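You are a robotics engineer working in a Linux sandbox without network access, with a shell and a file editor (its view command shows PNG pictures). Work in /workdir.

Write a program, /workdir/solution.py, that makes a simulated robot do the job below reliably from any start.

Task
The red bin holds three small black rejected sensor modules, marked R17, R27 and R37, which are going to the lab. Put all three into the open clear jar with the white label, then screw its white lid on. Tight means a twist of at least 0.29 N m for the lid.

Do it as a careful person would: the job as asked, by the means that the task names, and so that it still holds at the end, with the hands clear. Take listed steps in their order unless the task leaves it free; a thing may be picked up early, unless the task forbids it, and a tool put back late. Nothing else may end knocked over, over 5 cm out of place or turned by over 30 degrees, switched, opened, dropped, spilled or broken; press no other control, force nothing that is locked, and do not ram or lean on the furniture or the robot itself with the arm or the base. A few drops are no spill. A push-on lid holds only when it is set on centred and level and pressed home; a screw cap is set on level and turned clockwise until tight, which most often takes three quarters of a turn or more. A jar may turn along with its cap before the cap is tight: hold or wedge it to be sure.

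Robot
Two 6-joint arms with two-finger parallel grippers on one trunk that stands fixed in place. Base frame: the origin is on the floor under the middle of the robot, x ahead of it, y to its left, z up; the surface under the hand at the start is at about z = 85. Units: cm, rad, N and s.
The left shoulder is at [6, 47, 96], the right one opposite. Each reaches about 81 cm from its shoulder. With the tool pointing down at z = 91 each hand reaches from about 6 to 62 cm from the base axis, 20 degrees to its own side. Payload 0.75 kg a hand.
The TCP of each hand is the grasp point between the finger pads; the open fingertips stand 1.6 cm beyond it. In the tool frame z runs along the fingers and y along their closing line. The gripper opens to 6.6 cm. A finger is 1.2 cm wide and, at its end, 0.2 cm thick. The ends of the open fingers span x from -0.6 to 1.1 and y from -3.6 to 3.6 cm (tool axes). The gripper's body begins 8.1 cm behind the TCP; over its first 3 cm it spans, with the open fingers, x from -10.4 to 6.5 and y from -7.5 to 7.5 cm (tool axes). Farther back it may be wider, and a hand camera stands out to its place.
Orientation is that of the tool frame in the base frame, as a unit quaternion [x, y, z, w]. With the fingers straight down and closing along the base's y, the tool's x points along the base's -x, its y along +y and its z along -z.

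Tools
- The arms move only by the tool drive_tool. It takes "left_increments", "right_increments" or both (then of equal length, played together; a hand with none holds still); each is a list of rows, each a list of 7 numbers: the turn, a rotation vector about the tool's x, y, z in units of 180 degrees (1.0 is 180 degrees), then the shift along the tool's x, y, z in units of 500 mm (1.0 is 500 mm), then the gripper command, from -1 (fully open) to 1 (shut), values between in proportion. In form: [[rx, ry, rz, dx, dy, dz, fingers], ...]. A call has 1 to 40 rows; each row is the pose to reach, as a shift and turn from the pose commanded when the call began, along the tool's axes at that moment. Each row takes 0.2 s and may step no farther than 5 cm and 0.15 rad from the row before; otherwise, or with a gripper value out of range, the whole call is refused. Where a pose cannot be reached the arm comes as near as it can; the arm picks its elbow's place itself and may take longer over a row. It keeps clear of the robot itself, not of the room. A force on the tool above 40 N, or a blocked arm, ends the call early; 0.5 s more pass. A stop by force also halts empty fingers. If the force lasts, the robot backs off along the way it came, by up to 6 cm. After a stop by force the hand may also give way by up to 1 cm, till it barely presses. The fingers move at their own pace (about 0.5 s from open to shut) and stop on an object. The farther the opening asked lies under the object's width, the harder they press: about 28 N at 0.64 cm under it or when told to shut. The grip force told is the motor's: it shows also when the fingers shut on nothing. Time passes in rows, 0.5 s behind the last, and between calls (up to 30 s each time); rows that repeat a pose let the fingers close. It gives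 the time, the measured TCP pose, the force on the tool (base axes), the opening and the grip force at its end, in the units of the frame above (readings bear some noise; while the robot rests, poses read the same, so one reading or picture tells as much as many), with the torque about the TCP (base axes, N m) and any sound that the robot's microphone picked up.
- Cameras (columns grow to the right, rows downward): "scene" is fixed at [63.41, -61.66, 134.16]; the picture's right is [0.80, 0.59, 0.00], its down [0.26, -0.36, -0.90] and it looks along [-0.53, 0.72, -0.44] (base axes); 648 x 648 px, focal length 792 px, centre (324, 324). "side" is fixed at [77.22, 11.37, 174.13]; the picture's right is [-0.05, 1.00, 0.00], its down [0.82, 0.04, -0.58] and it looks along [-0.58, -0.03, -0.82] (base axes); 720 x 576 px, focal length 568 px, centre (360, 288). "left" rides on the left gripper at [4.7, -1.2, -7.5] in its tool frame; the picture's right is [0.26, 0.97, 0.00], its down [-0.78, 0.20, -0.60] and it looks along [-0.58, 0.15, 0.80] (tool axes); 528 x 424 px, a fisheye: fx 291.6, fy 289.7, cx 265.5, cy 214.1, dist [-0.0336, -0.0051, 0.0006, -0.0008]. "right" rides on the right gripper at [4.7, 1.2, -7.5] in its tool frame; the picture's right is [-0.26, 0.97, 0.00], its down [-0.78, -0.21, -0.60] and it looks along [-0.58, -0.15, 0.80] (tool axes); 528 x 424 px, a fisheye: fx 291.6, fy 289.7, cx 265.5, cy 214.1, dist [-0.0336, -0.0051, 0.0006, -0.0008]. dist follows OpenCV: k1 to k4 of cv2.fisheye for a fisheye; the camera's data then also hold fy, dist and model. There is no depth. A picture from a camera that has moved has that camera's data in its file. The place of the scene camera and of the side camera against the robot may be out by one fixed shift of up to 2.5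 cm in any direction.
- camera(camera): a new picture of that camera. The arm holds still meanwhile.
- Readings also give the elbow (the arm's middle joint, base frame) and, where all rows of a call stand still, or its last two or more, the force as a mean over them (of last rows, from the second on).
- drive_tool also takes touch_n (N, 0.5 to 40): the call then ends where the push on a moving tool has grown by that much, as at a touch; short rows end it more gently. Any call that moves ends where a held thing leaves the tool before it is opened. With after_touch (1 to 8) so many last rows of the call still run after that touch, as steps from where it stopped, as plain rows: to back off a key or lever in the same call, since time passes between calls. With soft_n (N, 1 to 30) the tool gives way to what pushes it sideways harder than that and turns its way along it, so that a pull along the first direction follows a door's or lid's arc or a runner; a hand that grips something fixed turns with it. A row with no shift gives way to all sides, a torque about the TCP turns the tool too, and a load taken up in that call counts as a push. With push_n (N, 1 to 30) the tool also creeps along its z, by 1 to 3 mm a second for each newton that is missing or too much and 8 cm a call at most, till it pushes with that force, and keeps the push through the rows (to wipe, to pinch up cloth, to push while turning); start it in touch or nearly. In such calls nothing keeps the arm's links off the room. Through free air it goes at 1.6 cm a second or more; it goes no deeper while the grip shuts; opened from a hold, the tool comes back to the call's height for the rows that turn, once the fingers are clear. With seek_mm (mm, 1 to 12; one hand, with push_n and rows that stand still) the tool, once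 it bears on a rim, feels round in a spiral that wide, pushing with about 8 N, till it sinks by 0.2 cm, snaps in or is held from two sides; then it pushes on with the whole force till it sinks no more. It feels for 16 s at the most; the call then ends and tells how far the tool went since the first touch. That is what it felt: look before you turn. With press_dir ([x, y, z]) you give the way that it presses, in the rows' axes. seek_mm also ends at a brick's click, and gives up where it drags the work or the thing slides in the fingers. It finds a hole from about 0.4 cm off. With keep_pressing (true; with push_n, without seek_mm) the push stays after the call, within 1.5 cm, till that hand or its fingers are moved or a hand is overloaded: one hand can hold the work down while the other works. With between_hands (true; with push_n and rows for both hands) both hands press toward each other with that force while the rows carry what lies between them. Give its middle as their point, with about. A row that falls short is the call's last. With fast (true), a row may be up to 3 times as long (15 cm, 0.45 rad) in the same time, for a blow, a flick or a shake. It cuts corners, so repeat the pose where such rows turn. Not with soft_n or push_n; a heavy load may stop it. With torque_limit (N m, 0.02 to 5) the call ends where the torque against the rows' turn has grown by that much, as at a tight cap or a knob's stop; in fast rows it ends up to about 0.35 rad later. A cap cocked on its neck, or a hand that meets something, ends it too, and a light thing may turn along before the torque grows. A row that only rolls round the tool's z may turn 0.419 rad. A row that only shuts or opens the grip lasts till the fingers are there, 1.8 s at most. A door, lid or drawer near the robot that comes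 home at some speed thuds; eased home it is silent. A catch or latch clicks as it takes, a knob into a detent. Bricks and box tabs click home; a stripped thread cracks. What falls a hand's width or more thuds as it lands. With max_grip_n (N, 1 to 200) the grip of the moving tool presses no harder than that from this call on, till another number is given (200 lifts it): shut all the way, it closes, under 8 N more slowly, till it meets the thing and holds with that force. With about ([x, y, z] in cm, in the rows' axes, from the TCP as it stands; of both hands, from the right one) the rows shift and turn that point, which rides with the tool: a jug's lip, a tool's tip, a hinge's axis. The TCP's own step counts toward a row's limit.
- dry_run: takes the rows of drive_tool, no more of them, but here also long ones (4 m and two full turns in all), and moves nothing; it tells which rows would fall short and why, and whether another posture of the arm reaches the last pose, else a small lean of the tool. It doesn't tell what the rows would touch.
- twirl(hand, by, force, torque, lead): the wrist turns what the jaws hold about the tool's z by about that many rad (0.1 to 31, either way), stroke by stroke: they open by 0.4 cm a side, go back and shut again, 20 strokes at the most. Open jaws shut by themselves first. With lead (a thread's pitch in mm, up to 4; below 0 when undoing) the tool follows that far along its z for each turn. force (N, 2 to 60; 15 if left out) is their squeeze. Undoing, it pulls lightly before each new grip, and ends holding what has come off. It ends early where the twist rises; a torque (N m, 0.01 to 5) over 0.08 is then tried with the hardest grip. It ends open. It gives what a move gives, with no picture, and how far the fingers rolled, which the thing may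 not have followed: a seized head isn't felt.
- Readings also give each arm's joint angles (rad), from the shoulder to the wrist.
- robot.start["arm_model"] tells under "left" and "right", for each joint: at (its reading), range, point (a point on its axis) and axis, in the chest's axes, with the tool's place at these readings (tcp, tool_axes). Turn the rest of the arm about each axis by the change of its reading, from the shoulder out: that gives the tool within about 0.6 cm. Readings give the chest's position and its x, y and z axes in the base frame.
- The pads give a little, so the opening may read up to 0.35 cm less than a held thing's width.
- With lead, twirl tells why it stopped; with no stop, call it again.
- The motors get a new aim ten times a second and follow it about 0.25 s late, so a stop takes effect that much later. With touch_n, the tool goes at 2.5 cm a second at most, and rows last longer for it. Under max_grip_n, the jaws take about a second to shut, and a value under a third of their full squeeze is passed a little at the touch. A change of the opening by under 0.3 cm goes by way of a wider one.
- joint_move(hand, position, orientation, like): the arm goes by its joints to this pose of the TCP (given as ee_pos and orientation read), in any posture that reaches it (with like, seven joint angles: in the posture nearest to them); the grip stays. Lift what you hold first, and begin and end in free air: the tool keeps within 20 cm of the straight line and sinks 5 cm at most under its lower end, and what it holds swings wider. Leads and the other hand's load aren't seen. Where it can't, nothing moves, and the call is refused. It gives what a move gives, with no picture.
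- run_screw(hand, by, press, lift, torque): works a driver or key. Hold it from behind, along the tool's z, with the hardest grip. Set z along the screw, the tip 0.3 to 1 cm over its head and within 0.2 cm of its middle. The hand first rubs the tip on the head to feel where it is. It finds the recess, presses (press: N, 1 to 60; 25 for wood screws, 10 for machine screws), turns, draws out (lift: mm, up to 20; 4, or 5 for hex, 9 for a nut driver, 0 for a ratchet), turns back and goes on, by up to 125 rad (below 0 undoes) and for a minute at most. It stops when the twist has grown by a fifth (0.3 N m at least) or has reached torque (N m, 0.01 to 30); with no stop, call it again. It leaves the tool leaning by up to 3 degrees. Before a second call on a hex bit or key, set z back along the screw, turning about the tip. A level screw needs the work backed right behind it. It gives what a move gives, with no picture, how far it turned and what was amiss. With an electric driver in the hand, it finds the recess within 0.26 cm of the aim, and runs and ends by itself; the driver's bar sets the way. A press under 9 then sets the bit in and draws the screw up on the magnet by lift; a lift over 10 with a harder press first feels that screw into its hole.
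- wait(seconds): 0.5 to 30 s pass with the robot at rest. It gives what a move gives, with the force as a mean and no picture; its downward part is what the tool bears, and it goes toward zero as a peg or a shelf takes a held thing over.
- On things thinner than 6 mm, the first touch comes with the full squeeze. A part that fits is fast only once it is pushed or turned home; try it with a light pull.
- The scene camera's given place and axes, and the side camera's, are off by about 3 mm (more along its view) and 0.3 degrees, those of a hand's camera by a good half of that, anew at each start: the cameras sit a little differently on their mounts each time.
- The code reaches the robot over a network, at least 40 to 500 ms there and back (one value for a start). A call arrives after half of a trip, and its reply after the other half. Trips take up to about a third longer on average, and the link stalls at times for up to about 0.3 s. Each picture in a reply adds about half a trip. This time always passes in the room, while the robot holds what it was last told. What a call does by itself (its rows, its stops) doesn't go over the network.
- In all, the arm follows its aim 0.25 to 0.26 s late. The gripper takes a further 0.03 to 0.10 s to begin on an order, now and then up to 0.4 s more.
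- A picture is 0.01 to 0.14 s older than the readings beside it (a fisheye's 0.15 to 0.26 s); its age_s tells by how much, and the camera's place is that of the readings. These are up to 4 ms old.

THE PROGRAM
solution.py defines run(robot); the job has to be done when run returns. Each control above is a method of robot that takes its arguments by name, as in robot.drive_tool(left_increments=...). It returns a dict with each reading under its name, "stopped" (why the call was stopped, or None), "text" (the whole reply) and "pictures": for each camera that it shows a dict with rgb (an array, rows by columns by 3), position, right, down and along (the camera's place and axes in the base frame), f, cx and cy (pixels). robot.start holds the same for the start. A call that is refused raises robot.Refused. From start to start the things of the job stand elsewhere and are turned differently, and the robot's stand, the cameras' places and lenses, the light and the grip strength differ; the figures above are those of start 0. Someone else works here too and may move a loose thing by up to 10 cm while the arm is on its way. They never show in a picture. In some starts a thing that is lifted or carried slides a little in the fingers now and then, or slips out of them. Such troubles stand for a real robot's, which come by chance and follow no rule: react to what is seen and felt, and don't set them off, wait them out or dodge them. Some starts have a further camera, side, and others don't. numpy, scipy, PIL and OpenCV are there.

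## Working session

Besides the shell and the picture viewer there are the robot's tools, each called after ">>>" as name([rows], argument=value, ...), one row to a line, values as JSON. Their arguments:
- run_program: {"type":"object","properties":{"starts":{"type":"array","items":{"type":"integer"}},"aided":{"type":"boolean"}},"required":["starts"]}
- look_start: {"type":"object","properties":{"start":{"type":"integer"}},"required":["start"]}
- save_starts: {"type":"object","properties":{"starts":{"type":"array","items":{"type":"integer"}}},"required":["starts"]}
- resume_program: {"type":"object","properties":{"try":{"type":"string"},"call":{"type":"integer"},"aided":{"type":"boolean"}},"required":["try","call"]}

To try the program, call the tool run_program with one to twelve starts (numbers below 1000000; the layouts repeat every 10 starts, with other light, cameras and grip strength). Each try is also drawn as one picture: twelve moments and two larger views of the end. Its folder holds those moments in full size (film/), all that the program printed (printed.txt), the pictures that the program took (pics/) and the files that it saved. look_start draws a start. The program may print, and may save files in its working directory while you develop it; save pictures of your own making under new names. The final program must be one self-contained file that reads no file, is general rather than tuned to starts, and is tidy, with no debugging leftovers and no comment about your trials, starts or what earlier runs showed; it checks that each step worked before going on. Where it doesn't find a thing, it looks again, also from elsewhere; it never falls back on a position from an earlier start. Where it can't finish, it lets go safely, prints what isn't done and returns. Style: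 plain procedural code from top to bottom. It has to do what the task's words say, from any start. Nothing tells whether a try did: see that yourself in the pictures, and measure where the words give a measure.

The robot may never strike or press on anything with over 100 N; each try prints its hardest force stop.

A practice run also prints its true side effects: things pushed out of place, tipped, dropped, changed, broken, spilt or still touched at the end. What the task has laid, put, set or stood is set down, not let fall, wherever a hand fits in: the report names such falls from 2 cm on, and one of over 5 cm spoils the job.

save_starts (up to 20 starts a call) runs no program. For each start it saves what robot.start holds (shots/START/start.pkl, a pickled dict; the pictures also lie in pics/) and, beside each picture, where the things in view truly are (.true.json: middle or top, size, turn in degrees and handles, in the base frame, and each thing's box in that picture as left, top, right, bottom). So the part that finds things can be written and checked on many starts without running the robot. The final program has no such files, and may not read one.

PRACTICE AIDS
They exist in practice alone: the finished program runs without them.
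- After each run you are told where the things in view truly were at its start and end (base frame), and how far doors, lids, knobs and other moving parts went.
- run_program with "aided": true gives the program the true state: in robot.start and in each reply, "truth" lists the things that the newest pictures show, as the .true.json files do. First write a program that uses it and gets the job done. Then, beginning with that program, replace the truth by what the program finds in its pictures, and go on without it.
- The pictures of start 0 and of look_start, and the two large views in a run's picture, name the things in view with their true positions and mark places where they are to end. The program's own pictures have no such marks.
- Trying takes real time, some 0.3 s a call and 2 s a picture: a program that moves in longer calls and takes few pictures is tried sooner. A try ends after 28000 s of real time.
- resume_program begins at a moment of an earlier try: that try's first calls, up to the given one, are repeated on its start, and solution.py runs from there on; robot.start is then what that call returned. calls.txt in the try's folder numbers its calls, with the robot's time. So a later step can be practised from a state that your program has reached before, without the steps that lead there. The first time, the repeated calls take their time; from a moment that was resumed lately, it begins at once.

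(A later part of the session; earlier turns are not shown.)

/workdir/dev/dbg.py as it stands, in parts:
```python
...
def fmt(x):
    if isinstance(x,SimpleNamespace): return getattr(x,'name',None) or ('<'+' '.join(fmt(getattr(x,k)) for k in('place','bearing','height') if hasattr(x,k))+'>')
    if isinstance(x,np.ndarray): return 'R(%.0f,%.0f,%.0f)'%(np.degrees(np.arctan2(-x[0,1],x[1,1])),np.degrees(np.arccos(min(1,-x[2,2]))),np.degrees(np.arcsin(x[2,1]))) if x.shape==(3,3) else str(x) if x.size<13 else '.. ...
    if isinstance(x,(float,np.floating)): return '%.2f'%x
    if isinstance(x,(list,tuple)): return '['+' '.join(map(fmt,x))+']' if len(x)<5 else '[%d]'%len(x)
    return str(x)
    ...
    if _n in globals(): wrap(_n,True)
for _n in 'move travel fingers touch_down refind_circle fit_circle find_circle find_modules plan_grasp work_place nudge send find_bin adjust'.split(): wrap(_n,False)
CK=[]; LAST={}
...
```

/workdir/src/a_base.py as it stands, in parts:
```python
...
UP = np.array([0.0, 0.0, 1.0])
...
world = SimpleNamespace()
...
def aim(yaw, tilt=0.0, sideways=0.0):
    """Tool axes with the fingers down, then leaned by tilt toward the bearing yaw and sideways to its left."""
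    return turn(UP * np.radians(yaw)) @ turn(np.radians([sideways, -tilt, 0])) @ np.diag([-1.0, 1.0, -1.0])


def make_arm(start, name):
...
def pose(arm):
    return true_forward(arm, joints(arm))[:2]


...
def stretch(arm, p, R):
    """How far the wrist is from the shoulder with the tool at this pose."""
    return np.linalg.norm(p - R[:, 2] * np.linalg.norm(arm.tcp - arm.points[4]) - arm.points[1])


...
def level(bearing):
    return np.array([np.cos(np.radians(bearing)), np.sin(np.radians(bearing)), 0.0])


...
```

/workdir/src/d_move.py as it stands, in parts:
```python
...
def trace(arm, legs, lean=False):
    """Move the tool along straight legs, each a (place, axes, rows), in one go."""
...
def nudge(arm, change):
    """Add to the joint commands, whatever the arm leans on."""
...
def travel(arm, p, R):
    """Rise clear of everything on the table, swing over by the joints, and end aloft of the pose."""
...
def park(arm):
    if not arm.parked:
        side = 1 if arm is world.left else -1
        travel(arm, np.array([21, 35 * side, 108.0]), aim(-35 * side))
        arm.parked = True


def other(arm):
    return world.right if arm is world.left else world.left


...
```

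>>> run_program(starts=[20,21,22,23,24,25,26,27,28,29,31,30], aided=true)

```text
start 20: the program ran to its end; ended at 773 s after 269 calls; force stops 0; side effects: reject bin was pushed out of place; reject bin is still touched; picture: runs/022_start20/film.png
truly, at the start (base frame, cm): rejected sensor module middle [41.1, 7.6, 85.7], turned -90.0 degrees; nozzle tip jar middle [43.5, -12.0, 89.4], turned -2.0 degrees; rejected sensor module middle [41.2, 3.6, 85.7], turned -90.0 degrees; rejected sensor module middle [41.3, -0.4, 85.7], turned -90.0 degrees; lid middle [35.0, -29.0, 85.7], turned -90.0 degrees; red reject bin middle [41.2, 3.0, 87.5], turned -90.0 degrees; hex key middle [53.2, -21.0, 85.2], turned -70.0 degrees; foam swab middle [59.5, -17.3, 85.4], turned -75.0 degrees; green module tray middle [56.0, -36.0, 85.4], turned -90.0 degrees; sensor module middle [60.0, -30.6, 85.7], turned -90.0 degrees; sensor module middle [60.0, -34.2, 85.7], turned -90.0 degrees; top drawer middle [39.4, 9.6, 70.6], slid to 0.0 (shut 0.0, open 38.0); sensor module middle [60.0, -37.8, 85.7], turned -90.0 degrees
truly, at the end (base frame, cm): rejected sensor module middle [19.5, 36.5, 104.9], turned -35.0 degrees; nozzle tip jar middle [32.4, -16.3, 89.4], turned -2.0 degrees; rejected sensor module middle [32.5, -16.0, 85.8], turned 125.0 degrees; rejected sensor module middle [31.9, -16.9, 86.7], turned -38.0 degrees; red reject bin middle [26.1, 31.7, 106.7], turned -35.0 degrees; lid middle [35.0, -29.0, 85.7], turned -90.0 degrees; hex key middle [53.2, -21.0, 85.2], turned -70.0 degrees; green module tray middle [56.0, -36.0, 85.4], turned -90.0 degrees; sensor module middle [56.0, -48.1, 85.7], turned -90.0 degrees
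truly, parts that move: top drawer slides from 0 (shut) to 380 (open) mm: 0 at the start, 0 to 0 on the way, 0 at the end; middle drawer slides from 0 (shut) to 380 (open) mm: 0 at the start, 0 to 0 on the way, 0 at the end; left station flow knob turns from 0 (shut) to 270 (open) degrees: 0 at the start, 0 to 0 on the way, 0 at the end; red main switch turns from 0 (shut) to 90 (open) degrees: 90 at the start, 90 to 90 on the way, 90 at the end
Not done: putting the modules into the jar and screwing its lid on (the red bin was lost from sight).

start 21: the program ran to its end; ended at 930 s after 356 calls; force stops 0; side effects: none; picture: runs/022_start21/film.png
truly, at the start (base frame, cm): rejected sensor module middle [50.5, 7.6, 85.7], turned -90.0 degrees; nozzle tip jar middle [43.8, -17.2, 89.4], turned -114.0 degrees; rejected sensor module middle [50.6, 3.6, 85.7], turned -90.0 degrees; rejected sensor module middle [50.7, -0.4, 85.7], turned -90.0 degrees; lid middle [45.0, -29.0, 85.7], turned -90.0 degrees; red reject bin middle [50.6, 3.0, 87.5], turned -90.0 degrees; hex key middle [62.6, -21.0, 85.2], turned -70.0 degrees
truly, at the end (base frame, cm): rejected sensor module middle [43.0, -15.8, 85.8], turned -162.0 degrees; nozzle tip jar middle [43.5, -16.1, 89.4], turned -119.0 degrees; rejected sensor module middle [44.8, -16.1, 85.8], turned -176.0 degrees; rejected sensor module middle [42.5, -16.2, 86.7], turned -157.0 degrees; lid middle [43.5, -16.1, 93.4], turned 10.0 degrees
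truly, parts that move: top drawer slides from 0 (shut) to 380 (open) mm: 0 at the start, 0 to 0 on the way, 0 at the end; middle drawer slides from 0 (shut) to 380 (open) mm: 0 at the start, 0 to 0 on the way, 0 at the end
Done: the 3 modules are in the jar, and its lid was tightened to 0.49 N m.

start 22: the program ran to its end; ended at 803 s after 339 calls; force stops 0; side effects: none; picture: runs/022_start22/film.png
truly, at the start (base frame, cm): rejected sensor module middle [42.9, 13.9, 85.7], turned -90.0 degrees; nozzle tip jar middle [36.8, -18.1, 89.4], turned 32.0 degrees; rejected sensor module middle [43.0, 9.9, 85.7], turned -90.0 degrees; rejected sensor module middle [43.1, 5.9, 85.7], turned -90.0 degrees; red reject bin middle [43.0, 9.3, 87.5], turned -90.0 degrees; lid middle [40.0, -29.0, 85.7], turned -90.0 degrees; hex key middle [55.0, -14.7, 85.2], turned -70.0 degrees; green module tray middle [57.8, -29.7, 85.4], turned -90.0 degrees; foam swab middle [61.3, -11.0, 85.4], turned -75.0 degrees; sensor module middle [61.8, -24.3, 85.7], turned -90.0 degrees; sensor module middle [61.8, -27.9, 85.7], turned -90.0 degrees; sensor module middle [53.8, -41.8, 85.7], turned -90.0 degrees; sensor module middle [61.8, -31.5, 85.7], turned -90.0 degrees; sensor module middle [61.8, -35.1, 85.7], turned -90.0 degrees
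truly, at the end (base frame, cm): rejected sensor module middle [37.1, -18.3, 86.7], turned 89.0 degrees; nozzle tip jar middle [36.2, -17.1, 89.4], turned 31.0 degrees; rejected sensor module middle [35.9, -15.3, 86.7], turned 10.0 degrees; rejected sensor module middle [36.7, -16.7, 86.1], turned 175.0 degrees; lid middle [36.2, -17.1, 93.4], turned 5.0 degrees; red reject bin middle [43.0, 9.7, 87.5], turned -93.0 degrees; sensor module middle [53.8, -41.8, 85.7], turned -90.0 degrees; sensor module middle [53.8, -45.4, 85.7], turned -90.0 degrees; sensor module middle [53.8, -49.0, 85.7], turned -90.0 degrees; sensor module middle [53.8, -52.6, 85.7], turned -90.0 degrees; sensor module middle [57.8, -41.8, 85.7], turned -90.0 degrees; green module tray middle [57.8, -29.7, 85.4], turned -90.0 degrees; sensor module middle [57.8, -45.4, 85.7], turned -90.0 degrees
truly, parts that move: top drawer slides from 0 (shut) to 380 (open) mm: 0 at the start, 0 to 0 on the way, 0 at the end
Done: the 3 modules are in the jar, and its lid was tightened to 0.55 N m.

start 23: the program ran to its end; ended at 670 s after 303 calls; force stops 0; side effects: none; picture: runs/022_start23/film.png
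truly, at the start (base frame, cm): rejected sensor module middle [47.9, 15.3, 85.7], turned -90.0 degrees; nozzle tip jar middle [40.2, -7.2, 89.4], turned 39.0 degrees; rejected sensor module middle [48.0, 11.3, 85.7], turned -90.0 degrees; rejected sensor module middle [48.1, 7.3, 85.7], turned -90.0 degrees; red reject bin middle [48.0, 10.7, 87.5], turned -90.0 degrees; lid middle [45.0, -24.0, 85.7], turned -90.0 degrees; hex key middle [60.0, -13.3, 85.2], turned -70.0 degrees
truly, at the end (base frame, cm): rejected sensor module middle [39.2, -8.0, 86.1], turned 38.0 degrees; nozzle tip jar middle [39.7, -9.3, 89.4], turned 40.0 degrees; rejected sensor module middle [38.7, -10.1, 86.1], turned 38.0 degrees; rejected sensor module middle [40.3, -10.1, 86.7], turned -145.0 degrees; lid middle [39.7, -9.3, 93.4], turned 9.0 degrees; red reject bin middle [48.1, 10.6, 87.5], turned -90.0 degrees; sensor module middle [58.8, -40.4, 85.7], turned -90.0 degrees; sensor module middle [58.8, -44.0, 85.7], turned -90.0 degrees
truly, parts that move: top drawer slides from 0 (shut) to 380 (open) mm: 0 at the start, 0 to 0 on the way, 0 at the end
Done: the 3 modules are in the jar, and its lid was tightened to 0.47 N m.

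start 24: the program ran to its end; ended at 827 s after 349 calls; force stops 0; side effects: none; picture: runs/022_start24/film.png
truly, at the start (base frame, cm): rejected sensor module middle [47.9, 16.5, 85.7], turned -90.0 degrees; nozzle tip jar middle [47.5, -14.4, 89.4], turned 76.0 degrees; rejected sensor module middle [48.0, 12.5, 85.7], turned -90.0 degrees; rejected sensor module middle [48.1, 8.5, 85.7], turned -90.0 degrees; red reject bin middle [48.0, 11.9, 87.5], turned -90.0 degrees; lid middle [45.0, -24.0, 85.7], turned -90.0 degrees; hex key middle [60.0, -12.1, 85.2], turned -70.0 degrees
truly, at the end (base frame, cm): rejected sensor module middle [47.6, -13.0, 86.7], turned -46.0 degrees; nozzle tip jar middle [46.6, -14.0, 89.4], turned 80.0 degrees; rejected sensor module middle [45.5, -12.8, 86.7], turned -54.0 degrees; rejected sensor module middle [47.0, -14.8, 85.8], turned -159.0 degrees; lid middle [46.6, -14.0, 93.4], turned 8.0 degrees; red reject bin middle [48.1, 11.9, 87.5], turned -90.0 degrees; sensor module middle [58.8, -39.2, 85.7], turned -90.0 degrees
truly, parts that move: top drawer slides from 0 (shut) to 380 (open) mm: 0 at the start, 0 to 0 on the way, 0 at the end
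The jar slipped from the fingers.
Done: the 3 modules are in the jar, and its lid was tightened to 0.50 N m.

start 25: the program ran to its end; ended at 758 s after 342 calls; force stops 0; side effects: none; picture: runs/022_start25/film.png
truly, at the start (base frame, cm): rejected sensor module middle [42.9, 10.9, 85.7], turned -90.0 degrees; nozzle tip jar middle [45.7, -14.4, 89.4], turned 28.0 degrees; rejected sensor module middle [43.0, 6.9, 85.7], turned -90.0 degrees; rejected sensor module middle [43.1, 2.9, 85.7], turned -90.0 degrees; lid middle [40.0, -24.0, 85.7], turned -90.0 degrees; red reject bin middle [43.0, 6.3, 87.5], turned -90.0 degrees; hex key middle [55.0, -17.7, 85.2], turned -70.0 degrees; green module tray middle [57.8, -32.7, 85.4], turned -90.0 degrees; foam swab middle [61.3, -14.0, 85.4], turned -75.0 degrees; sensor module middle [61.8, -27.3, 85.7], turned -90.0 degrees; sensor module middle [61.8, -30.9, 85.7], turned -90.0 degrees; sensor module middle [53.8, -44.8, 85.7], turned -90.0 degrees; sensor module middle [61.8, -34.5, 85.7], turned -90.0 degrees
truly, at the end (base frame, cm): rejected sensor module middle [45.7, -20.4, 86.1], turned 16.0 degrees; nozzle tip jar middle [45.7, -18.9, 89.4], turned 27.0 degrees; rejected sensor module middle [44.0, -18.6, 86.7], turned -100.0 degrees; rejected sensor module middle [46.3, -17.6, 86.7], turned -166.0 degrees; lid middle [45.7, -18.9, 93.4], turned 4.0 degrees; sensor module middle [53.8, -44.8, 85.7], turned -90.0 degrees; red reject bin middle [43.0, 6.3, 87.5], turned -90.0 degrees; sensor module middle [53.8, -48.4, 85.7], turned -90.0 degrees; sensor module middle [53.8, -52.0, 85.7], turned -90.0 degrees; green module tray middle [57.8, -32.7, 85.4], turned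 -90.0 degrees; hex key middle [55.0, -17.7, 85.2], turned -70.0 degrees; sensor module middle [57.8, -44.8, 85.7], turned -90.0 degrees; sensor module middle [53.8, -55.6, 85.7], turned -90.0 degrees
truly, parts that move: top drawer slides from 0 (shut) to 380 (open) mm: 0 at the start, 0 to 0 on the way, 0 at the end
Done: the 3 modules are in the jar, and its lid was tightened to 0.48 N m.

start 26: the program ran to its end; ended at 681 s after 280 calls; force stops 0; side effects: none; picture: runs/022_start26/film.png
truly, at the start (base frame, cm): rejected sensor module middle [42.9, 22.3, 85.7], turned -90.0 degrees; nozzle tip jar middle [34.6, -5.5, 89.4], turned 17.0 degrees; rejected sensor module middle [43.0, 18.3, 85.7], turned -90.0 degrees; rejected sensor module middle [43.1, 14.3, 85.7], turned -90.0 degrees; red reject bin middle [43.0, 17.7, 87.5], turned -90.0 degrees; lid middle [40.0, -19.0, 85.7], turned -90.0 degrees; hex key middle [55.0, -6.3, 85.2], turned -70.0 degrees; green module tray middle [57.8, -21.3, 85.4], turned -90.0 degrees; top drawer middle [44.4, 19.6, 70.6], slid to 0.0 (shut 0.0, open 38.0); sensor module middle [61.8, -15.9, 85.7], turned -90.0 degrees; foam swab middle [61.3, -2.6, 85.4], turned -75.0 degrees; sensor module middle [61.8, -19.5, 85.7], turned -90.0 degrees
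truly, at the end (base frame, cm): rejected sensor module middle [35.2, -7.0, 86.7], turned -174.0 degrees; nozzle tip jar middle [34.6, -5.5, 89.4], turned 16.0 degrees; rejected sensor module middle [34.0, -4.6, 85.8], turned -145.0 degrees; rejected sensor module middle [35.4, -5.8, 86.9], turned -54.0 degrees; red reject bin middle [43.0, 17.7, 87.5], turned -90.0 degrees; lid middle [34.6, -5.5, 93.4], turned 6.0 degrees; sensor module middle [53.8, -37.0, 85.7], turned -90.0 degrees; sensor module middle [53.8, -33.4, 85.7], turned -90.0 degrees; sensor module middle [57.8, -37.0, 85.7], turned -90.0 degrees; sensor module middle [57.8, -33.4, 85.7], turned -90.0 degrees; black module tray middle [57.8, -38.8, 85.4], turned -90.0 degrees
truly, parts that move: top drawer slides from 0 (shut) to 380 (open) mm: 0 at the start, 0 to 0 on the way, 0 at the end
Done: the 3 modules are in the jar, and its lid was tightened to 0.47 N m.

start 27: the program ran to its end; ended at 581 s after 282 calls; force stops 0; side effects: none; picture: runs/022_start27/film.png
truly, at the start (base frame, cm): rejected sensor module middle [42.9, 21.4, 85.7], turned -90.0 degrees; nozzle tip jar middle [32.9, -9.1, 89.4], turned 0.0 degrees; rejected sensor module middle [43.0, 17.4, 85.7], turned -90.0 degrees; rejected sensor module middle [43.1, 13.4, 85.7], turned -90.0 degrees; red reject bin middle [43.0, 16.8, 87.5], turned -90.0 degrees; lid middle [40.0, -19.0, 85.7], turned -90.0 degrees; hex key middle [55.0, -7.2, 85.2], turned -70.0 degrees; green module tray middle [57.8, -22.2, 85.4], turned -90.0 degrees; sensor module middle [53.8, -34.3, 85.7], turned -90.0 degrees; sensor module middle [61.8, -16.8, 85.7], turned -90.0 degrees; top drawer middle [44.4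, 19.6, 70.6], slid to 0.0 (shut 0.0, open 38.0); sensor module middle [61.8, -20.4, 85.7], turned -90.0 degrees; foam swab middle [61.3, -3.5, 85.4], turned -75.0 degrees
truly, at the end (base frame, cm): rejected sensor module middle [33.1, -10.1, 85.8], turned -169.0 degrees; nozzle tip jar middle [32.8, -9.1, 89.4], turned 1.0 degrees; rejected sensor module middle [31.4, -7.9, 86.7], turned 55.0 degrees; rejected sensor module middle [32.6, -8.1, 86.7], turned 102.0 degrees; lid middle [32.8, -9.1, 93.4], turned 4.0 degrees; red reject bin middle [43.2, 16.6, 87.5], turned -90.0 degrees; sensor module middle [53.8, -34.3, 85.7], turned -90.0 degrees; sensor module middle [53.8, -37.9, 85.7], turned -90.0 degrees; sensor module middle [53.8, -41.5, 85.7], turned -90.0 degrees; sensor module middle [53.8, -45.1, 85.7], turned -90.0 degrees; sensor module middle [57.8, -34.3, 85.7], turned -90.0 degrees; sensor module middle [57.8, -37.9, 85.7], turned -90.0 degrees; black module tray middle [57.8, -39.7, 85.4], turned -90.0 degrees; sensor module middle [57.8, -41.5, 85.7], turned -90.0 degrees; sensor module middle [57.8, -45.1, 85.7], turned -90.0 degrees
truly, parts that move: top drawer slides from 0 (shut) to 380 (open) mm: 0 at the start, 0 to 0 on the way, 0 at the end
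Done: the 3 modules are in the jar, and its lid was tightened to 0.49 N m.

start 28: the program ran to its end; ended at 635 s after 290 calls; force stops 0; side effects: none; picture: runs/022_start28/film.png
truly, at the start (base frame, cm): rejected sensor module middle [47.9, 18.2, 85.7], turned -90.0 degrees; nozzle tip jar middle [37.7, -12.8, 89.4], turned 136.0 degrees; rejected sensor module middle [48.0, 14.2, 85.7], turned -90.0 degrees; rejected sensor module middle [48.1, 10.2, 85.7], turned -90.0 degrees; red reject bin middle [48.0, 13.6, 87.5], turned -90.0 degrees; lid middle [45.0, -24.0, 85.7], turned -90.0 degrees
truly, at the end (base frame, cm): rejected sensor module middle [36.9, -12.7, 85.8], turned 21.0 degrees; nozzle tip jar middle [37.9, -12.8, 89.4], turned 135.0 degrees; rejected sensor module middle [38.8, -11.9, 85.8], turned -142.0 degrees; rejected sensor module middle [38.7, -14.1, 87.5], turned -154.0 degrees; lid middle [37.9, -12.8, 93.4], turned 4.0 degrees; red reject bin middle [48.0, 13.6, 87.5], turned -90.0 degrees; sensor module middle [58.8, -37.5, 85.7], turned -90.0 degrees; sensor module middle [58.8, -41.1, 85.7], turned -90.0 degrees
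truly, parts that move: top drawer slides from 0 (shut) to 380 (open) mm: 0 at the start, 0 to 0 on the way, 0 at the end; middle drawer slides from 0 (shut) to 380 (open) mm: 0 at the start, 0 to 0 on the way, 0 at the end
Done: the 3 modules are in the jar, and its lid was tightened to 0.54 N m.

start 29: the program ran to its end; ended at 658 s after 318 calls; force stops 0; side effects: none; picture: runs/022_start29/film.png
truly, at the start (base frame, cm): rejected sensor module middle [45.5, 17.6, 85.7], turned -90.0 degrees; nozzle tip jar middle [34.4, -3.6, 89.4], turned -59.0 degrees; rejected sensor module middle [45.6, 13.6, 85.7], turned -90.0 degrees; rejected sensor module middle [45.7, 9.6, 85.7], turned -90.0 degrees; lid middle [40.0, -19.0, 85.7], turned -90.0 degrees; red reject bin middle [45.6, 13.0, 87.5], turned -90.0 degrees; hex key middle [57.6, -11.0, 85.2], turned -70.0 degrees
truly, at the end (base frame, cm): rejected sensor module middle [34.1, -4.2, 86.7], turned -123.0 degrees; nozzle tip jar middle [34.1, -4.3, 89.4], turned -56.0 degrees; rejected sensor module middle [34.3, -3.7, 85.8], turned -144.0 degrees; rejected sensor module middle [33.3, -5.6, 86.7], turned 155.0 degrees; lid middle [34.1, -4.3, 93.4], turned 5.0 degrees; red reject bin middle [45.6, 13.0, 87.5], turned -90.0 degrees; sensor module middle [56.4, -38.1, 85.7], turned -90.0 degrees
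truly, parts that move: left test button slides from 0 (shut) to 4 (open) mm: -0 at the start, -0 to -0 on the way, -0 at the end; top drawer slides from 0 (shut) to 380 (open) mm: 0 at the start, 0 to 0 on the way, 0 at the end; red main switch turns from 0 (shut) to 90 (open) degrees: 90 at the start, 90 to 90 on the way, 90 at the end; middle drawer slides from 0 (shut) to 380 (open) mm: 0 at the start, 0 to 0 on the way, 0 at the end
Done: the 3 modules are in the jar, and its lid was tightened to 0.54 N m.

start 31: the program ran to its end; ended at 819 s after 359 calls; force stops 0; side effects: none; picture: runs/022_start31/film.png
truly, at the start (base frame, cm): rejected sensor module middle [50.5, 7.6, 85.7], turned -90.0 degrees; nozzle tip jar middle [43.8, -17.2, 89.4], turned -114.0 degrees; rejected sensor module middle [50.6, 3.6, 85.7], turned -90.0 degrees; rejected sensor module middle [50.7, -0.4, 85.7], turned -90.0 degrees; lid middle [45.0, -29.0, 85.7], turned -90.0 degrees; red reject bin middle [50.6, 3.0, 87.5], turned -90.0 degrees; hex key middle [62.6, -21.0, 85.2], turned -70.0 degrees; green module tray middle [65.4, -36.0, 85.4], turned -90.0 degrees; sensor module middle [61.4, -48.1, 85.7], turned -90.0 degrees
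truly, at the end (base frame, cm): rejected sensor module middle [44.6, -15.5, 85.8], turned -145.0 degrees; nozzle tip jar middle [43.6, -16.3, 89.4], turned -113.0 degrees; rejected sensor module middle [42.7, -15.8, 86.3], turned -55.0 degrees; rejected sensor module middle [43.7, -17.5, 86.6], turned 33.0 degrees; lid middle [43.6, -16.3, 93.4], turned 9.0 degrees
truly, parts that move: top drawer slides from 0 (shut) to 380 (open) mm: 0 at the start, 0 to 0 on the way, 0 at the end
Done: the 3 modules are in the jar, and its lid was tightened to 0.46 N m.

start 30: the program ran to its end; ended at 784 s after 329 calls; force stops 0; side effects: none; picture: runs/022_start30/film.png
truly, at the start (base frame, cm): rejected sensor module middle [41.1, 7.6, 85.7], turned -90.0 degrees; nozzle tip jar middle [43.5, -12.0, 89.4], turned -2.0 degrees; rejected sensor module middle [41.2, 3.6, 85.7], turned -90.0 degrees; rejected sensor module middle [41.3, -0.4, 85.7], turned -90.0 degrees; red reject bin middle [41.2, 3.0, 87.5], turned -90.0 degrees; lid middle [35.0, -29.0, 85.7], turned -90.0 degrees; hex key middle [53.2, -21.0, 85.2], turned -70.0 degrees; foam swab middle [59.5, -17.3, 85.4], turned -75.0 degrees; green module tray middle [56.0, -36.0, 85.4], turned -90.0 degrees; sensor module middle [60.0, -30.6, 85.7], turned -90.0 degrees; sensor module middle [60.0, -34.2, 85.7], turned -90.0 degrees; top drawer middle [39.4, 9.6, 70.6], slid to 0.0 (shut 0.0, open 38.0); sensor module middle [60.0, -37.8, 85.7], turned -90.0 degrees
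truly, at the end (base frame, cm): rejected sensor module middle [43.5, -12.0, 86.6], turned -51.0 degrees; nozzle tip jar middle [42.6, -12.5, 89.4], turned -3.0 degrees; rejected sensor module middle [41.5, -12.3, 86.1], turned 48.0 degrees; rejected sensor module middle [41.9, -14.0, 88.1], turned -23.0 degrees; lid middle [42.6, -12.5, 93.4], turned -4.0 degrees; hex key middle [53.2, -21.0, 85.2], turned -70.0 degrees; green module tray middle [56.0, -36.0, 85.4], turned -90.0 degrees; red reject bin middle [41.2, 3.0, 87.5], turned -90.0 degrees; sensor module middle [56.0, -48.1, 85.7], turned -90.0 degrees
truly, parts that move: top drawer slides from 0 (shut) to 380 (open) mm: 0 at the start, 0 to 0 on the way, 0 at the end
Done: the 3 modules are in the jar, and its lid was tightened to 0.61 N m.
```

```bash
cd /workdir; cat > dev/ev <<'E'
#!/bin/bash
for d in /workdir/runs/$1*; do echo "== ${d##*/}"; sed -n '/fill_jar/,$p' $d/trace.txt | grep -E '\*\*|!|TRUTH (bin|lid|jar)|search_|stray|put_back|= False|refind.*None *$' | awk '!/TRUTH lid/ || $6+0<87' | sed 's/  */ /g; s/ 85\. *\]/]/g; s/TRUTH //; s/refind_circle <> //' | cut -c1-110 | tr '\n' ';'; echo; done
E
chmod +x dev/ev; dev/ev 022; dev/tr 022_start20 | grep -v refind | sed -n '/put_in_jar = True/,$p' | tail -n +18 | head -50
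```

```text
== 022_start20
 196.0 jar [32.3, -16.0, 89.4] -2.0 0; 269.9 ** ['heard: thud']; 303.8 pick_module = False; 399.6 jar [32.4, -16.3, 89.4] -2.0 0; 459.0 pick_module = False; 475.3 bin [47.6, 5.0, 102.8] 6.0 23; 496.5 bin [25.8, 31.3, 109.5] -31.0 14; 537.6 bin [37.8, 19.4, 106.3] -17.0 11; 545.1 bin [48.0, 14.0, 104.3] 8.0 18; 552.0 bin [35.3, -0.1, 105.4] -72.0 20; 559.8 bin [35.8, -6.9, 107.6] -54.0 49; 576.5 bin [51.3, 13.3, 100.9] -91.0 10; 597.5 bin [26.0, 31.8, 107.6] -33.0 6; 638.6 bin [38.0, 19.9, 104.1] -19.0 3; 646.1 bin [48.1, 14.8, 102.5] 6.0 10; 653.1 bin [36.1, -0.1, 103.4] -74.0 12; 661.0 bin [37.0, -7.5, 105.8] -57.0 42; 674.1 bin [61.4, 21.9, 101.9] 2.0 15; 694.4 bin [26.0, 31.8, 106.9] -35.0 3; 735.6 bin [37.7, 20.0, 103.5] -20.0 3; 743.3 bin [48.2, 14.6, 102.0] 5.0 8; 750.3 bin [35.7, -0.2, 103.0] -75.0 10; 758.0 bin [37.0, -7.9, 105.5] -58.0 39; 758.0 ! modules_in_bin GiveUp the red bin was lost from sight; 758.0 ! fill_jar GiveUp the red bin was lost from sight;
== 022_start21
 212.0 jar [41.9, -11.2, 89.4] -119.0 0; 365.9 bin [51.0, 2.7, 87.5] -90.0 0; 459.0 pick_module = False; 495.4 bin [51.1, 3.1, 87.5] -90.0 0; 544.7 bin [51.2, 2.6, 87.5] -90.0 0; 917.5 jar [43.5, -16.1, 89.4] -119.0 0;
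== 022_start22
 196.6 jar [35.6, -15.0, 89.4] 31.0 0; 250.8 pick_module = False; 396.3 jar [35.6, -15.3, 89.4] 31.0 0; 454.6 bin [43.0, 9.7, 87.5] -93.0 0; 794.1 jar [36.2, -17.1, 89.4] 31.0 0;
== 022_start23
 195.4 jar [39.1, -9.4, 89.4] 39.0 0; 459.1 jar [39.5, -9.4, 89.5] 40.0 0;
== 022_start24
 187.9 ! send Slipped the right hand lost its hold; 187.9 ! move Slipped the right hand lost its hold; 193.2 jar [43.8, -11.8, 89.4] 80.0 0; 335.1 jar [42.0, -11.1, 89.4] 81.0 0; 814.7 jar [46.6, -14.0, 89.4] 80.0 0;
== 022_start25
 165.4 jar [46.5, -19.5, 89.4] 28.0 0; 165.4 <7.25> [ 45.8 -14.38] = None ; 165.4 carry_jar = False; 165.4 search_jar; 165.4 search_circle jar <7.25>; 201.8 search_circle = [ 46.64 -19.47]; 239.6 jar [35.6, -14.3, 89.4] 28.0 0; 746.8 jar [45.7, -18.9, 89.4] 27.0 0;
== 022_start26
 540.2 jar [34.6, -5.4, 89.8] 16.0 1; 620.8 jar [34.5, -5.3, 89.5] 16.0 2;
== 022_start27

== 022_start28
 430.4 jar [38.0, -12.8, 89.5] 136.0 1; 513.0 jar [37.6, -13.0, 89.4] 136.0 0; 551.8 jar [37.9, -12.8, 89.4] 136.0 0;
== 022_start29
 188.1 jar [33.6, -4.6, 89.4] -56.0 0; 445.3 jar [33.9, -4.4, 89.4] -56.0 0;
== 022_start30
 203.2 jar [32.5, -16.0, 89.4] -2.0 0; 548.6 jar [32.6, -16.3, 89.4] -3.0 0; 771.7 jar [42.6, -12.5, 89.4] -3.0 0;
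== 022_start31
 183.8 jar [41.8, -11.2, 89.4] -115.0 0; 261.5 jar [41.9, -11.5, 89.4] -114.0 0; 307.4 bin [51.0, 2.4, 87.5] -90.0 0; 387.1 pick_module = False; 483.1 bin [51.1, 2.8, 87.5] -90.0 0; 808.1 jar [43.6, -16.3, 89.4] -113.0 0;
 287.0 plan_grasp left [40.79 -0.22 85.75] 2.70 0.20 = <> 
 287.0 plan_grasp right [40.79 -0.22 85.75] 2.70 0.20 = <> 
 287.0 plan_grasp left [41.3 7.81 85.75] 2.63 0.20 = <> 
 287.0 plan_grasp right [41.3 7.81 85.75] 2.63 0.20 = None 
 287.0 pick_module <[41.3 7.81 85.3 ] 0.00> <>
 289.3 fingers left 4.23 = 4.20 
 293.9 find_modules <> [41.3 7.81 85.3 ] 6 = [<[41.3 7.81 85.3 ] 0.00>] 
 303.8 TRUTH mod [42.1, 10.5, 85.7] -92.0 0
 303.8 find_modules <> [41.3 7.81 85.3 ] 6 = [] 
 303.8 pick_module = False
 303.8 bring_jar_near
 303.8 plan_grasp right [ 35.25 -28.82 85.7 ] 6.60 0.50 = <> 
 303.8 plan_grasp right [ 35.25 -28.82 85.7 ] 6.60 0.50 = <> 
 303.8 plan_grasp right [ 35.25 -28.82 85.7 ] 6.60 0.50 = <> 
 303.8 plan_grasp right [ 35.25 -28.82 85.7 ] 6.60 0.50 = <> 
 303.8 modules_in_bin
 312.2 find_modules <> [41.55 2.95] 12 = [<[41.45 -0.26 85.3 ] 0.00> <[42.26 10.71 85.3 ] 176.19>] 
 312.2 modules_in_bin = [<[41.45 -0.26 85.3 ] 0.00> <[42.26 10.71 85.3 ] 176.19>]
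 312.2 plan_grasp left [41.45 -0.26 85.75] 2.63 0.20 = <> 
 312.2 plan_grasp right [41.45 -0.26 85.75] 2.63 0.20 = <> 
 312.2 plan_grasp left [42.05 -0.26 85.75] 2.63 0.20 = <> 
 312.2 plan_grasp right [42.05 -0.26 85.75] 2.63 0.20 = <> 
 312.2 plan_grasp left [40.85 -0.26 85.75] 2.63 0.20 = <> 
 312.2 plan_grasp right [40.85 -0.26 85.75] 2.63 0.20 = <> 
 312.2 plan_grasp left [42.26 10.71 85.75] 2.58 0.20 = None 
 312.2 plan_grasp right [42.26 10.71 85.75] 2.58 0.20 = None 
 312.2 plan_grasp left [41.66 10.75 85.75] 2.58 0.20 = None 
 312.2 plan_grasp right [41.66 10.75 85.75] 2.58 0.20 = None 
 312.2 plan_grasp left [42.86 10.67 85.75] 2.58 0.20 = None 
 312.2 plan_grasp right [42.86 10.67 85.75] 2.58 0.20 = None 
 312.2 plan_grasp left [42.26 10.71 85.75] 3.69 0.20 = None 
 312.2 plan_grasp right [42.26 10.71 85.75] 3.69 0.20 = None 
 312.2 plan_grasp left [42.26 10.71 85.75] 2.58 -0.20 = None 
 312.2 plan_grasp right [42.26 10.71 85.75] 2.58 -0.20 = None 
 312.2 plan_grasp left [41.66 10.75 85.75] 2.58 -0.20 = None 
 312.2 plan_grasp right [41.66 10.75 85.75] 2.58 -0.20 = None 
 312.2 plan_grasp left [42.86 10.67 85.75] 2.58 -0.20 = None 
 312.2 plan_grasp right [42.86 10.67 85.75] 2.58 -0.20 = None 
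 312.2 plan_grasp left [42.26 10.71 85.75] 3.69 -0.20 = None 
 312.2 plan_grasp right [42.26 10.71 85.75] 3.69 -0.20 = None 
 312.2 plan_grasp left [42.26 10.71 85.75] 2.58 -0.70 = None 
 312.2 plan_grasp right [42.26 10.71 85.75] 2.58 -0.70 = None 
 312.2 plan_grasp left [41.66 10.75 85.75] 2.58 -0.70 = None 
 312.2 plan_grasp right [41.66 10.75 85.75] 2.58 -0.70 = None 
 312.2 plan_grasp left [42.86 10.67 85.75] 2.58 -0.70 = None 
 312.2 plan_grasp right [42.86 10.67 85.75] 2.58 -0.70 = None 
 312.2 plan_grasp left [42.26 10.71 85.75] 3.69 -0.70 = <> 
 312.2 plan_grasp right [42.26 10.71 85.75] 3.69 -0.70 = <> 
 312.2 pick_module <[41.45 -0.26 85.3 ] 0.00> <>
 332.9 fingers right 4.23 = 4.21 
```

```bash
cd /workdir && sed -i "s/ find_modules plan_grasp work_place/ find_modules plan_module_grasp work_place/; s/if isinstance(x,SimpleNamespace): return/if isinstance(x,SimpleNamespace) and hasattr(x,'cost'): return f'<{x.arm.name} {fmt(x.point)} {fmt(x.R)} o{x.opening:.1f} c{x.cost:.1f}>'\n    if isinstance(x,SimpleNamespace): return/" dev/dbg.py
t() { awk -v a=$2 -v b=$3 '$1>=a && $1<=b' runs/$1/trace.txt | grep -v -E "plan_grasp|fit_circle|look_down|bring_jar" | sed 's/  */ /g' | cut -c1-140; echo; }
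t 022_start20 262 272;  t 022_start20 425 460; t 022_start21 440 460; t 022_start22 245 260; t 022_start31 368 388; t 022_start24 180 194
```

```text
 264.5 move left [ 32.37 -15.46 97.13] R(-67,50,0) = 0.12 -> [-0.01 -0.11 0.03]
 265.8 TRUTH mod [32.4, -16.2, 96.0] -157.0 46
 265.8 view 18 left
 265.8 refind_circle <> <7.25> [ 32.64 -16.09 85. ] = [ 32.63 -16.1 85. ] 
 268.8 move left [ 32.36 -15.47 95.33] R(-67,50,0) = 1.01 -> [-0.09 -0.09 1. ]
 269.9 ** ['heard: thud']
 269.9 fingers left 2.11 = 2.13 

 429.6 fingers left 5.32 = 5.31 
 437.2 travel left [41.56 8.12 96.58] R(-94,12,3) = None -> [ 0.11 -0.1 1.32]
 438.4 view 30 left
 438.4 find_modules <> [42.31 10.68 85.3 ] 6 = [<[42.24 10.68 85.3 ] 0.00>] 
 443.4 move left [41.85 9.24 91.21] R(-94,12,3) = 0.15 -> [ 0.08 -0.04 0.13]
 444.6 view 31 left
 444.6 find_modules <> [42.24 10.68 85.3 ] 6 = [<[42.24 10.57 85.3 ] 0.00>] 
 446.5 fingers left 3.72 = 3.67 
 453.9 move left [42.06 9.76 88.38] R(-94,12,3) = 0.13 -> [-0.05 0.12 0. ]
 456.2 move left [42.15 10.05 86.46] R(-94,12,3) = 1.46 -> [ 0.18 -0.5 1.36]
 456.2 touch_down left [42.15 10.05 87.01] R(-94,12,3) = 87.82 -> [ 0.18 -0.5 0.81]
 459.0 move left [41.75 8.82 93.37] R(-94,12,3) = 0.31 -> [ 0.11 0.03 -0.29]
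 459.0 pick_module = False
 459.0 modules_in_bin

 447.4 move right [50.85 -1.1 88.47] R(1,20,3) = 0.13 -> [ 0.08 -0.01 -0.1 ]
 449.9 move right [51.33 -1.03 86.6 ] R(1,20,3) = 0.66 -> [0.14 0.06 0.65]
 449.9 touch_down right [51.33 -1.03 87.15] R(1,20,3) = 87.25 -> [0.14 0.06 0.1 ]
 452.0 move right [51.33 -1.03 87.35] R(1,20,3) = 0.10 -> [0.03 0.01 0.09]
 454.1 fingers right 0 14 = 0.08 
 455.9 fingers right 2.63 = 2.62 
 459.0 move right [49.28 -1.34 93.28] R(1,20,3) = 2.27 -> [-0.12 -0.19 -2.25]
 459.0 pick_module = False
 459.0 modules_in_bin

 246.1 fingers left 0 14 = 0.01 
 247.7 fingers left 2.59 = 2.61 
 250.8 move left [43.47 14.2 93.4 ] R(2,0,0) = 0.61 -> [-0.24 0.1 -0.56]
 250.8 pick_module = False
 250.8 modules_in_bin
 252.0 fingers left 6.60 = 6.60 
 254.4 move left [43.21 14.26 98.12] R(2,1,0) = 0.16 -> [ 0.06 0.05 -0.14]
 257.5 travel left [ 44.15 10.66 101.55] R(-0,5,-4) = None -> [-0.04 0.06 0.52]
 258.8 TRUTH mod [44.1, 16.7, 85.7] -95.0 0
 258.8 view 17 left
 258.8 find_modules <> [43.35 9.65 85. ] 12 = [<[43.21 10.15 85.3 ] 180.00> <[43.31 6.12 85.3 ] 180.00> <[44.32 17.04 85.3 ] 174.81>] 
 258.8 modules_in_bin = [<[43.21 10.15 85.3 ] 180.00> <[43.31 6.12 85.3 ] 180.00> <[44.32 17.04 85.3 ] 174.81>]
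 258.8 pick_module <[43.21 10.15 85.3 ] 180.00> <>

 368.3 move right [49.53 -1.44 91.15] R(1,20,3) = 0.18 -> [ 0.08 -0.06 0.16]
 369.4 view 28 right
 369.4 find_modules <> [51.18 -1.15 85.3 ] 6 = [<[51.28 -1.19 85.3 ] 0.00>] 
 370.9 fingers right 2.56 = 2.60 
 377.9 move right [50.69 -1.32 88.46] R(1,20,3) = 0.15 -> [ 0.1 -0.04 -0.11]
 380.1 move right [51.17 -1.25 86.6 ] R(1,20,3) = 0.94 -> [0.03 0.29 0.89]
 380.1 touch_down right [51.17 -1.25 87.15] R(1,20,3) = 87.49 -> [0.03 0.29 0.34]
 381.7 move right [51.17 -1.25 87.59] R(1,20,3) = 0.76 -> [-0.02 0.16 0.74]
 383.5 fingers right 0 14 = 0.00 
 384.5 fingers right 2.56 = 2.61 
 387.1 move right [49.12 -1.56 93.28] R(1,20,3) = 0.64 -> [-0.07 -0.01 -0.64]
 387.1 pick_module = False
 387.1 modules_in_bin

 181.3 move right [ 46.95 -14.28 94.3 ] R(39,0,0) = 0.13 -> [-0.07 -0.1 0.06]
 183.1 fingers right 0 15 = 4.54 
 185.0 move right [ 46.95 -14.28 95.5 ] R(39,0,0) = 0.14 -> [-0.07 0.01 0.12]
 187.9 ! send Slipped the right hand lost its hold
 187.9 ! move Slipped the right hand lost its hold
 189.3 fingers right 6.60 = 6.60 
 191.8 move right [ 42.21 -11.09 99.95] R(39,0,0) = 0.09 -> [-0.06 -0.06 0.01]
 193.2 TRUTH jar [43.8, -11.8, 89.4] 80.0 0
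 193.2 view 13 right
 193.2 refind_circle <> <7.25> [ 41.98 -11.28 85. ] = [ 42.94 -11.76 85. ] 
 193.2 carry_jar = True
 193.2 modules_in_bin
```

```bash
cd /workdir && t() { awk -v a=$2 -v b=$3 '$1>=a && $1<=b' runs/$1/trace.txt | grep -v -E "plan_grasp|fit_circle|look_down|bring_jar|refind" | sed 's/  */ /g' | cut -c1-140; echo; }
t 022_start21 425 500 | grep -v "fingers.*6.60"; t 022_start31 388 425| grep -v "fingers.*6.60"; t 022_start22 425 456 | grep -E "move|touch|fingers|TRUTH|find"; echo drop residuals; for d in runs/022*; do grep -B1 "fingers \(left\|right\) 2\.[01]" $d/trace.txt | grep move | sed 's/.*-> //' | tr '\n' ' '; echo; done
```

```text
 429.2 travel right [47.73 -1.79 96.32] R(1,20,3) = None -> [-0.62 -0.7 2.06]
 430.6 view 27 right
 430.6 find_modules <> [51.26 -1.22 85.3 ] 6 = [<[51.26 -0.97 85.3 ] 0.00>] 
 434.5 move right [49.61 -1.26 91.15] R(1,20,3) = 0.31 -> [ 0.21 0.04 -0.23]
 436.0 view 28 right
 436.0 find_modules <> [51.26 -0.97 85.3 ] 6 = [<[51.44 -0.97 85.3 ] 0.00>] 
 438.5 fingers right 2.63 = 2.66 
 447.4 move right [50.85 -1.1 88.47] R(1,20,3) = 0.13 -> [ 0.08 -0.01 -0.1 ]
 449.9 move right [51.33 -1.03 86.6 ] R(1,20,3) = 0.66 -> [0.14 0.06 0.65]
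 449.9 touch_down right [51.33 -1.03 87.15] R(1,20,3) = 87.25 -> [0.14 0.06 0.1 ]
 452.0 move right [51.33 -1.03 87.35] R(1,20,3) = 0.10 -> [0.03 0.01 0.09]
 454.1 fingers right 0 14 = 0.08 
 455.9 fingers right 2.63 = 2.62 
 459.0 move right [49.28 -1.34 93.28] R(1,20,3) = 2.27 -> [-0.12 -0.19 -2.25]
 459.0 pick_module = False
 459.0 modules_in_bin
 461.6 move right [47.26 -3.52 98.36] R(1,19,2) = 0.78 -> [-0.05 0.02 0.78]
 478.3 travel right [ 21. -35. 108.] R(35,0,0) = None -> [ 0.01 -0.26 0.31]
 493.9 travel left [ 48.35 6.54 100.95] R(-2,20,-14) = None -> [ 0.09 -0.04 0.04]
 495.4 TRUTH mod [50.0, 5.3, 85.7] -88.0 0
 495.4 TRUTH bin [51.1, 3.1, 87.5] -90.0 0
 495.4 view 29 left
 495.4 find_modules <> [50.58 2.5 85. ] 12 = [<[50.15 4.87 85.3 ] 3.01>] 
 495.4 modules_in_bin = [<[50.15 4.87 85.3 ] 3.01>]
 495.4 pick_module <[50.15 4.87 85.3 ] 3.01> <>
 498.2 fingers left 4.33 = 4.30 

 389.1 move right [47.5 -3.19 98.42] R(0,19,2) = 0.17 -> [-0.06 -0.03 -0.16]
 405.2 travel right [ 21. -35. 108.] R(35,0,0) = None -> [-0.03 -0.17 0.33]
 419.6 travel left [ 48.27 6.57 100.95] R(-3,20,-14) = None -> [-0.01 0.01 -0.3 ]
 420.7 TRUTH mod [51.0, 0.1, 85.7] -91.0 0
 420.7 view 29 left
 420.7 find_modules <> [50.5 2.56 85. ] 12 = [<[51.18 -0.51 85.3 ] 0.00>] 
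 420.7 modules_in_bin = [<[51.18 -0.51 85.3 ] 0.00>]
 420.7 pick_module <[51.18 -0.51 85.3 ] 0.00> <>

 426.0 find_modules <> [44.25 17.08 85.3 ] 6 = [<[44.3 17.2 85.3] 176.19>] 
 428.0 fingers left 3.64 = 3.58 
 434.0 move left [44.09 16.57 88.4 ] R(-97,9,3) = 0.17 -> [ 0.12 -0.03 -0.12]
 436.5 move left [44.19 16.76 86.47] R(-97,9,3) = 0.89 -> [ 0.15 -0.18 0.86]
 436.5 touch_down left [44.19 16.76 87.02] R(-97,9,3) = 87.33 -> [ 0.15 -0.18 0.31]
 438.3 move left [44.19 16.76 87.43] R(-97,9,3) = 0.20 -> [-0.15 0.12 -0.05]
 439.9 fingers left 0 14 = 2.51 
 443.0 move left [43.78 15.96 93.45] R(-97,9,3) = 0.26 -> [-0.04 0.04 -0.25]
 445.2 move left [43.74 16. 98.27] R(-97,9,3) = 0.19 -> [ 0.13 -0.14 -0.01]
 454.6 TRUTH mod [35.5, -15.2, 97.1] -63.0 58
 454.6 TRUTH bin [43.0, 9.7, 87.5] -93.0 0
drop residuals
[0.02 0.07 0.05] 
[0.18 0.17 0.05] [-0.12 -0.14 -0.  ] [0.16 0.   0.4 ] 
[ 0.06  0.02 -0.08] [ 0.   -0.11  0.98] 
[-0.06  0.13  0.05] [-0.02 -0.15  0.13] [-0.12  0.05 -0.01] 
[ 0.09 -0.14  0.07] [-0.07 -0.11 -0.54] [-0.03  0.    0.4 ] 
[ 0.06 -0.08 -0.04] [0.02 0.15 0.45] [0.04 0.13 0.54] 
[-0.06  0.02  0.14] [0.03 0.02 0.06] [0.03 0.14 0.08] 
[-0.13 -0.12  0.63] [ 0.13 -0.01  0.4 ] [ 0.11 -0.08  0.81] 
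[0.03 0.02 0.48] [-0.    0.02  0.06] [0.05 0.12 0.43] 
[ 0.1   0.12 -0.16] [ 0.09 -0.16  0.54] [ 0.1  -0.16 -0.15] 
[-0.16 -0.1   0.95] [-0.01 -0.07 -0.02] [-0.01 -0.01  0.01] 
[ 0.04 -0.08  0.05] [0.18 0.07 0.23] [ 0.02  0.02 -0.04] 
```

```bash
cd /workdir/dev && cat > x1.py <<'E'
def run(robot):
    world.robot, world.reading = robot, robot.start
    world.left, world.right = make_arm(robot.start, "left"), make_arm(robot.start, "right")
    for arm in (world.left, world.right):
        park(other(arm)); sg=1 if arm is world.left else -1
        for d,tilt in ((40,0),(50,0),(55,0),(60,12),(64.3,20),(58,30),(69,50),(64,76)):
            b=-50*sg; R=aim(b,tilt); p=np.r_[arm.points[1,:2],0]+d*level(b)+UP*(98.5 if tilt<70 else 102)
            travel(arm,p,R); out=[]
            ch=np.radians([1.5,-4,3,2,2,2]); 
            nudge(arm,ch*.7); 
            for k in (-1,1,-1,1): out.append(np.degrees(ch*k-nudge(arm,ch*k))*k*np.sign(ch)/2)
            arm.slack=arm.slack
            print(arm.name[0],d,tilt,'%.1f'%stretch(arm,*pose(arm)),np.mean(out,0),np.array(out)[:,1],np.array(out)[:,2],file=TRACE)
E
./mk x1
```

```text
(no output)
```

>>> run_program(starts=[31,27], aided=true)

```text
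start 31: the program ran to its end; ended at 214 s after 100 calls; force stops 0; side effects: none; picture: runs/023_start31/film.png
truly, at the start (base frame, cm): rejected sensor module middle [50.5, 7.6, 85.7], turned -90.0 degrees; nozzle tip jar middle [43.8, -17.2, 89.4], turned -114.0 degrees; rejected sensor module middle [50.6, 3.6, 85.7], turned -90.0 degrees; rejected sensor module middle [50.7, -0.4, 85.7], turned -90.0 degrees; lid middle [45.0, -29.0, 85.7], turned -90.0 degrees; red reject bin middle [50.6, 3.0, 87.5], turned -90.0 degrees; hex key middle [62.6, -21.0, 85.2], turned -70.0 degrees; green module tray middle [65.4, -36.0, 85.4], turned -90.0 degrees; sensor module middle [61.4, -48.1, 85.7], turned -90.0 degrees
truly, at the end (base frame, cm): rejected sensor module middle [50.5, 7.6, 85.7], turned -90.0 degrees; nozzle tip jar middle [43.8, -17.2, 89.4], turned -114.0 degrees; rejected sensor module middle [50.6, 3.6, 85.7], turned -90.0 degrees; rejected sensor module middle [50.7, -0.4, 85.7], turned -90.0 degrees; red reject bin middle [50.6, 3.0, 87.5], turned -90.0 degrees; top drawer middle [49.4, 9.6, 70.6], slid to 0.0 (shut 0.0, open 38.0); hex key middle [62.6, -21.0, 85.2], turned -70.0 degrees; lid middle [45.0, -29.0, 85.7], turned -90.0 degrees; foam swab middle [68.9, -17.3, 85.4], turned -75.0 degrees; black shim plate middle [72.3, 27.2, 85.1], turned -90.0 degrees; sensor module middle [69.4, -30.6, 85.7], turned -90.0 degrees
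truly, parts that move: top drawer slides from 0 (shut) to 380 (open) mm: 0 at the start, 0 to 0 on the way, 0 at the end

start 27: the program ran to its end; ended at 212 s after 100 calls; force stops 0; side effects: none; picture: runs/023_start27/film.png
truly, at the start (base frame, cm): rejected sensor module middle [42.9, 21.4, 85.7], turned -90.0 degrees; nozzle tip jar middle [32.9, -9.1, 89.4], turned 0.0 degrees; rejected sensor module middle [43.0, 17.4, 85.7], turned -90.0 degrees; rejected sensor module middle [43.1, 13.4, 85.7], turned -90.0 degrees; red reject bin middle [43.0, 16.8, 87.5], turned -90.0 degrees; lid middle [40.0, -19.0, 85.7], turned -90.0 degrees; hex key middle [55.0, -7.2, 85.2], turned -70.0 degrees; green module tray middle [57.8, -22.2, 85.4], turned -90.0 degrees; sensor module middle [53.8, -34.3, 85.7], turned -90.0 degrees; sensor module middle [61.8, -16.8, 85.7], turned -90.0 degrees; top drawer middle [44.4, 19.6, 70.6], slid to 0.0 (shut 0.0, open 38.0); sensor module middle [61.8, -20.4, 85.7], turned -90.0 degrees; foam swab middle [61.3, -3.5, 85.4], turned -75.0 degrees
truly, at the end (base frame, cm): rejected sensor module middle [42.9, 21.4, 85.7], turned -90.0 degrees; nozzle tip jar middle [32.9, -9.1, 89.4], turned 0.0 degrees; rejected sensor module middle [43.0, 17.4, 85.7], turned -90.0 degrees; rejected sensor module middle [43.1, 13.4, 85.7], turned -90.0 degrees; red reject bin middle [43.0, 16.8, 87.5], turned -90.0 degrees; hex key middle [55.0, -7.2, 85.2], turned -70.0 degrees; foam swab middle [61.3, -3.5, 85.4], turned -75.0 degrees; lid middle [40.0, -19.0, 85.7], turned -90.0 degrees; sensor module middle [61.8, -16.8, 85.7], turned -90.0 degrees; green module tray middle [57.8, -22.2, 85.4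], turned -90.0 degrees; sensor module middle [61.8, -20.4, 85.7], turned -90.0 degrees; top drawer middle [44.4, 19.6, 70.6], slid to 0.0 (shut 0.0, open 38.0); sensor module middle [61.8, -24.0, 85.7], turned -90.0 degrees; sensor module middle [61.8, -27.6, 85.7], turned -90.0 degrees; antistatic dust brush middle [67.5, -24.7, 85.4], turned -78.0 degrees; sensor module middle [53.8, -34.3, 85.7], turned -90.0 degrees
truly, parts that move: top drawer slides from 0 (shut) to 380 (open) mm: 0 at the start, 0 to 0 on the way, 0 at the end; red main switch turns from 0 (shut) to 90 (open) degrees: 90 at the start, 90 to 90 on the way, 90 at the end
```

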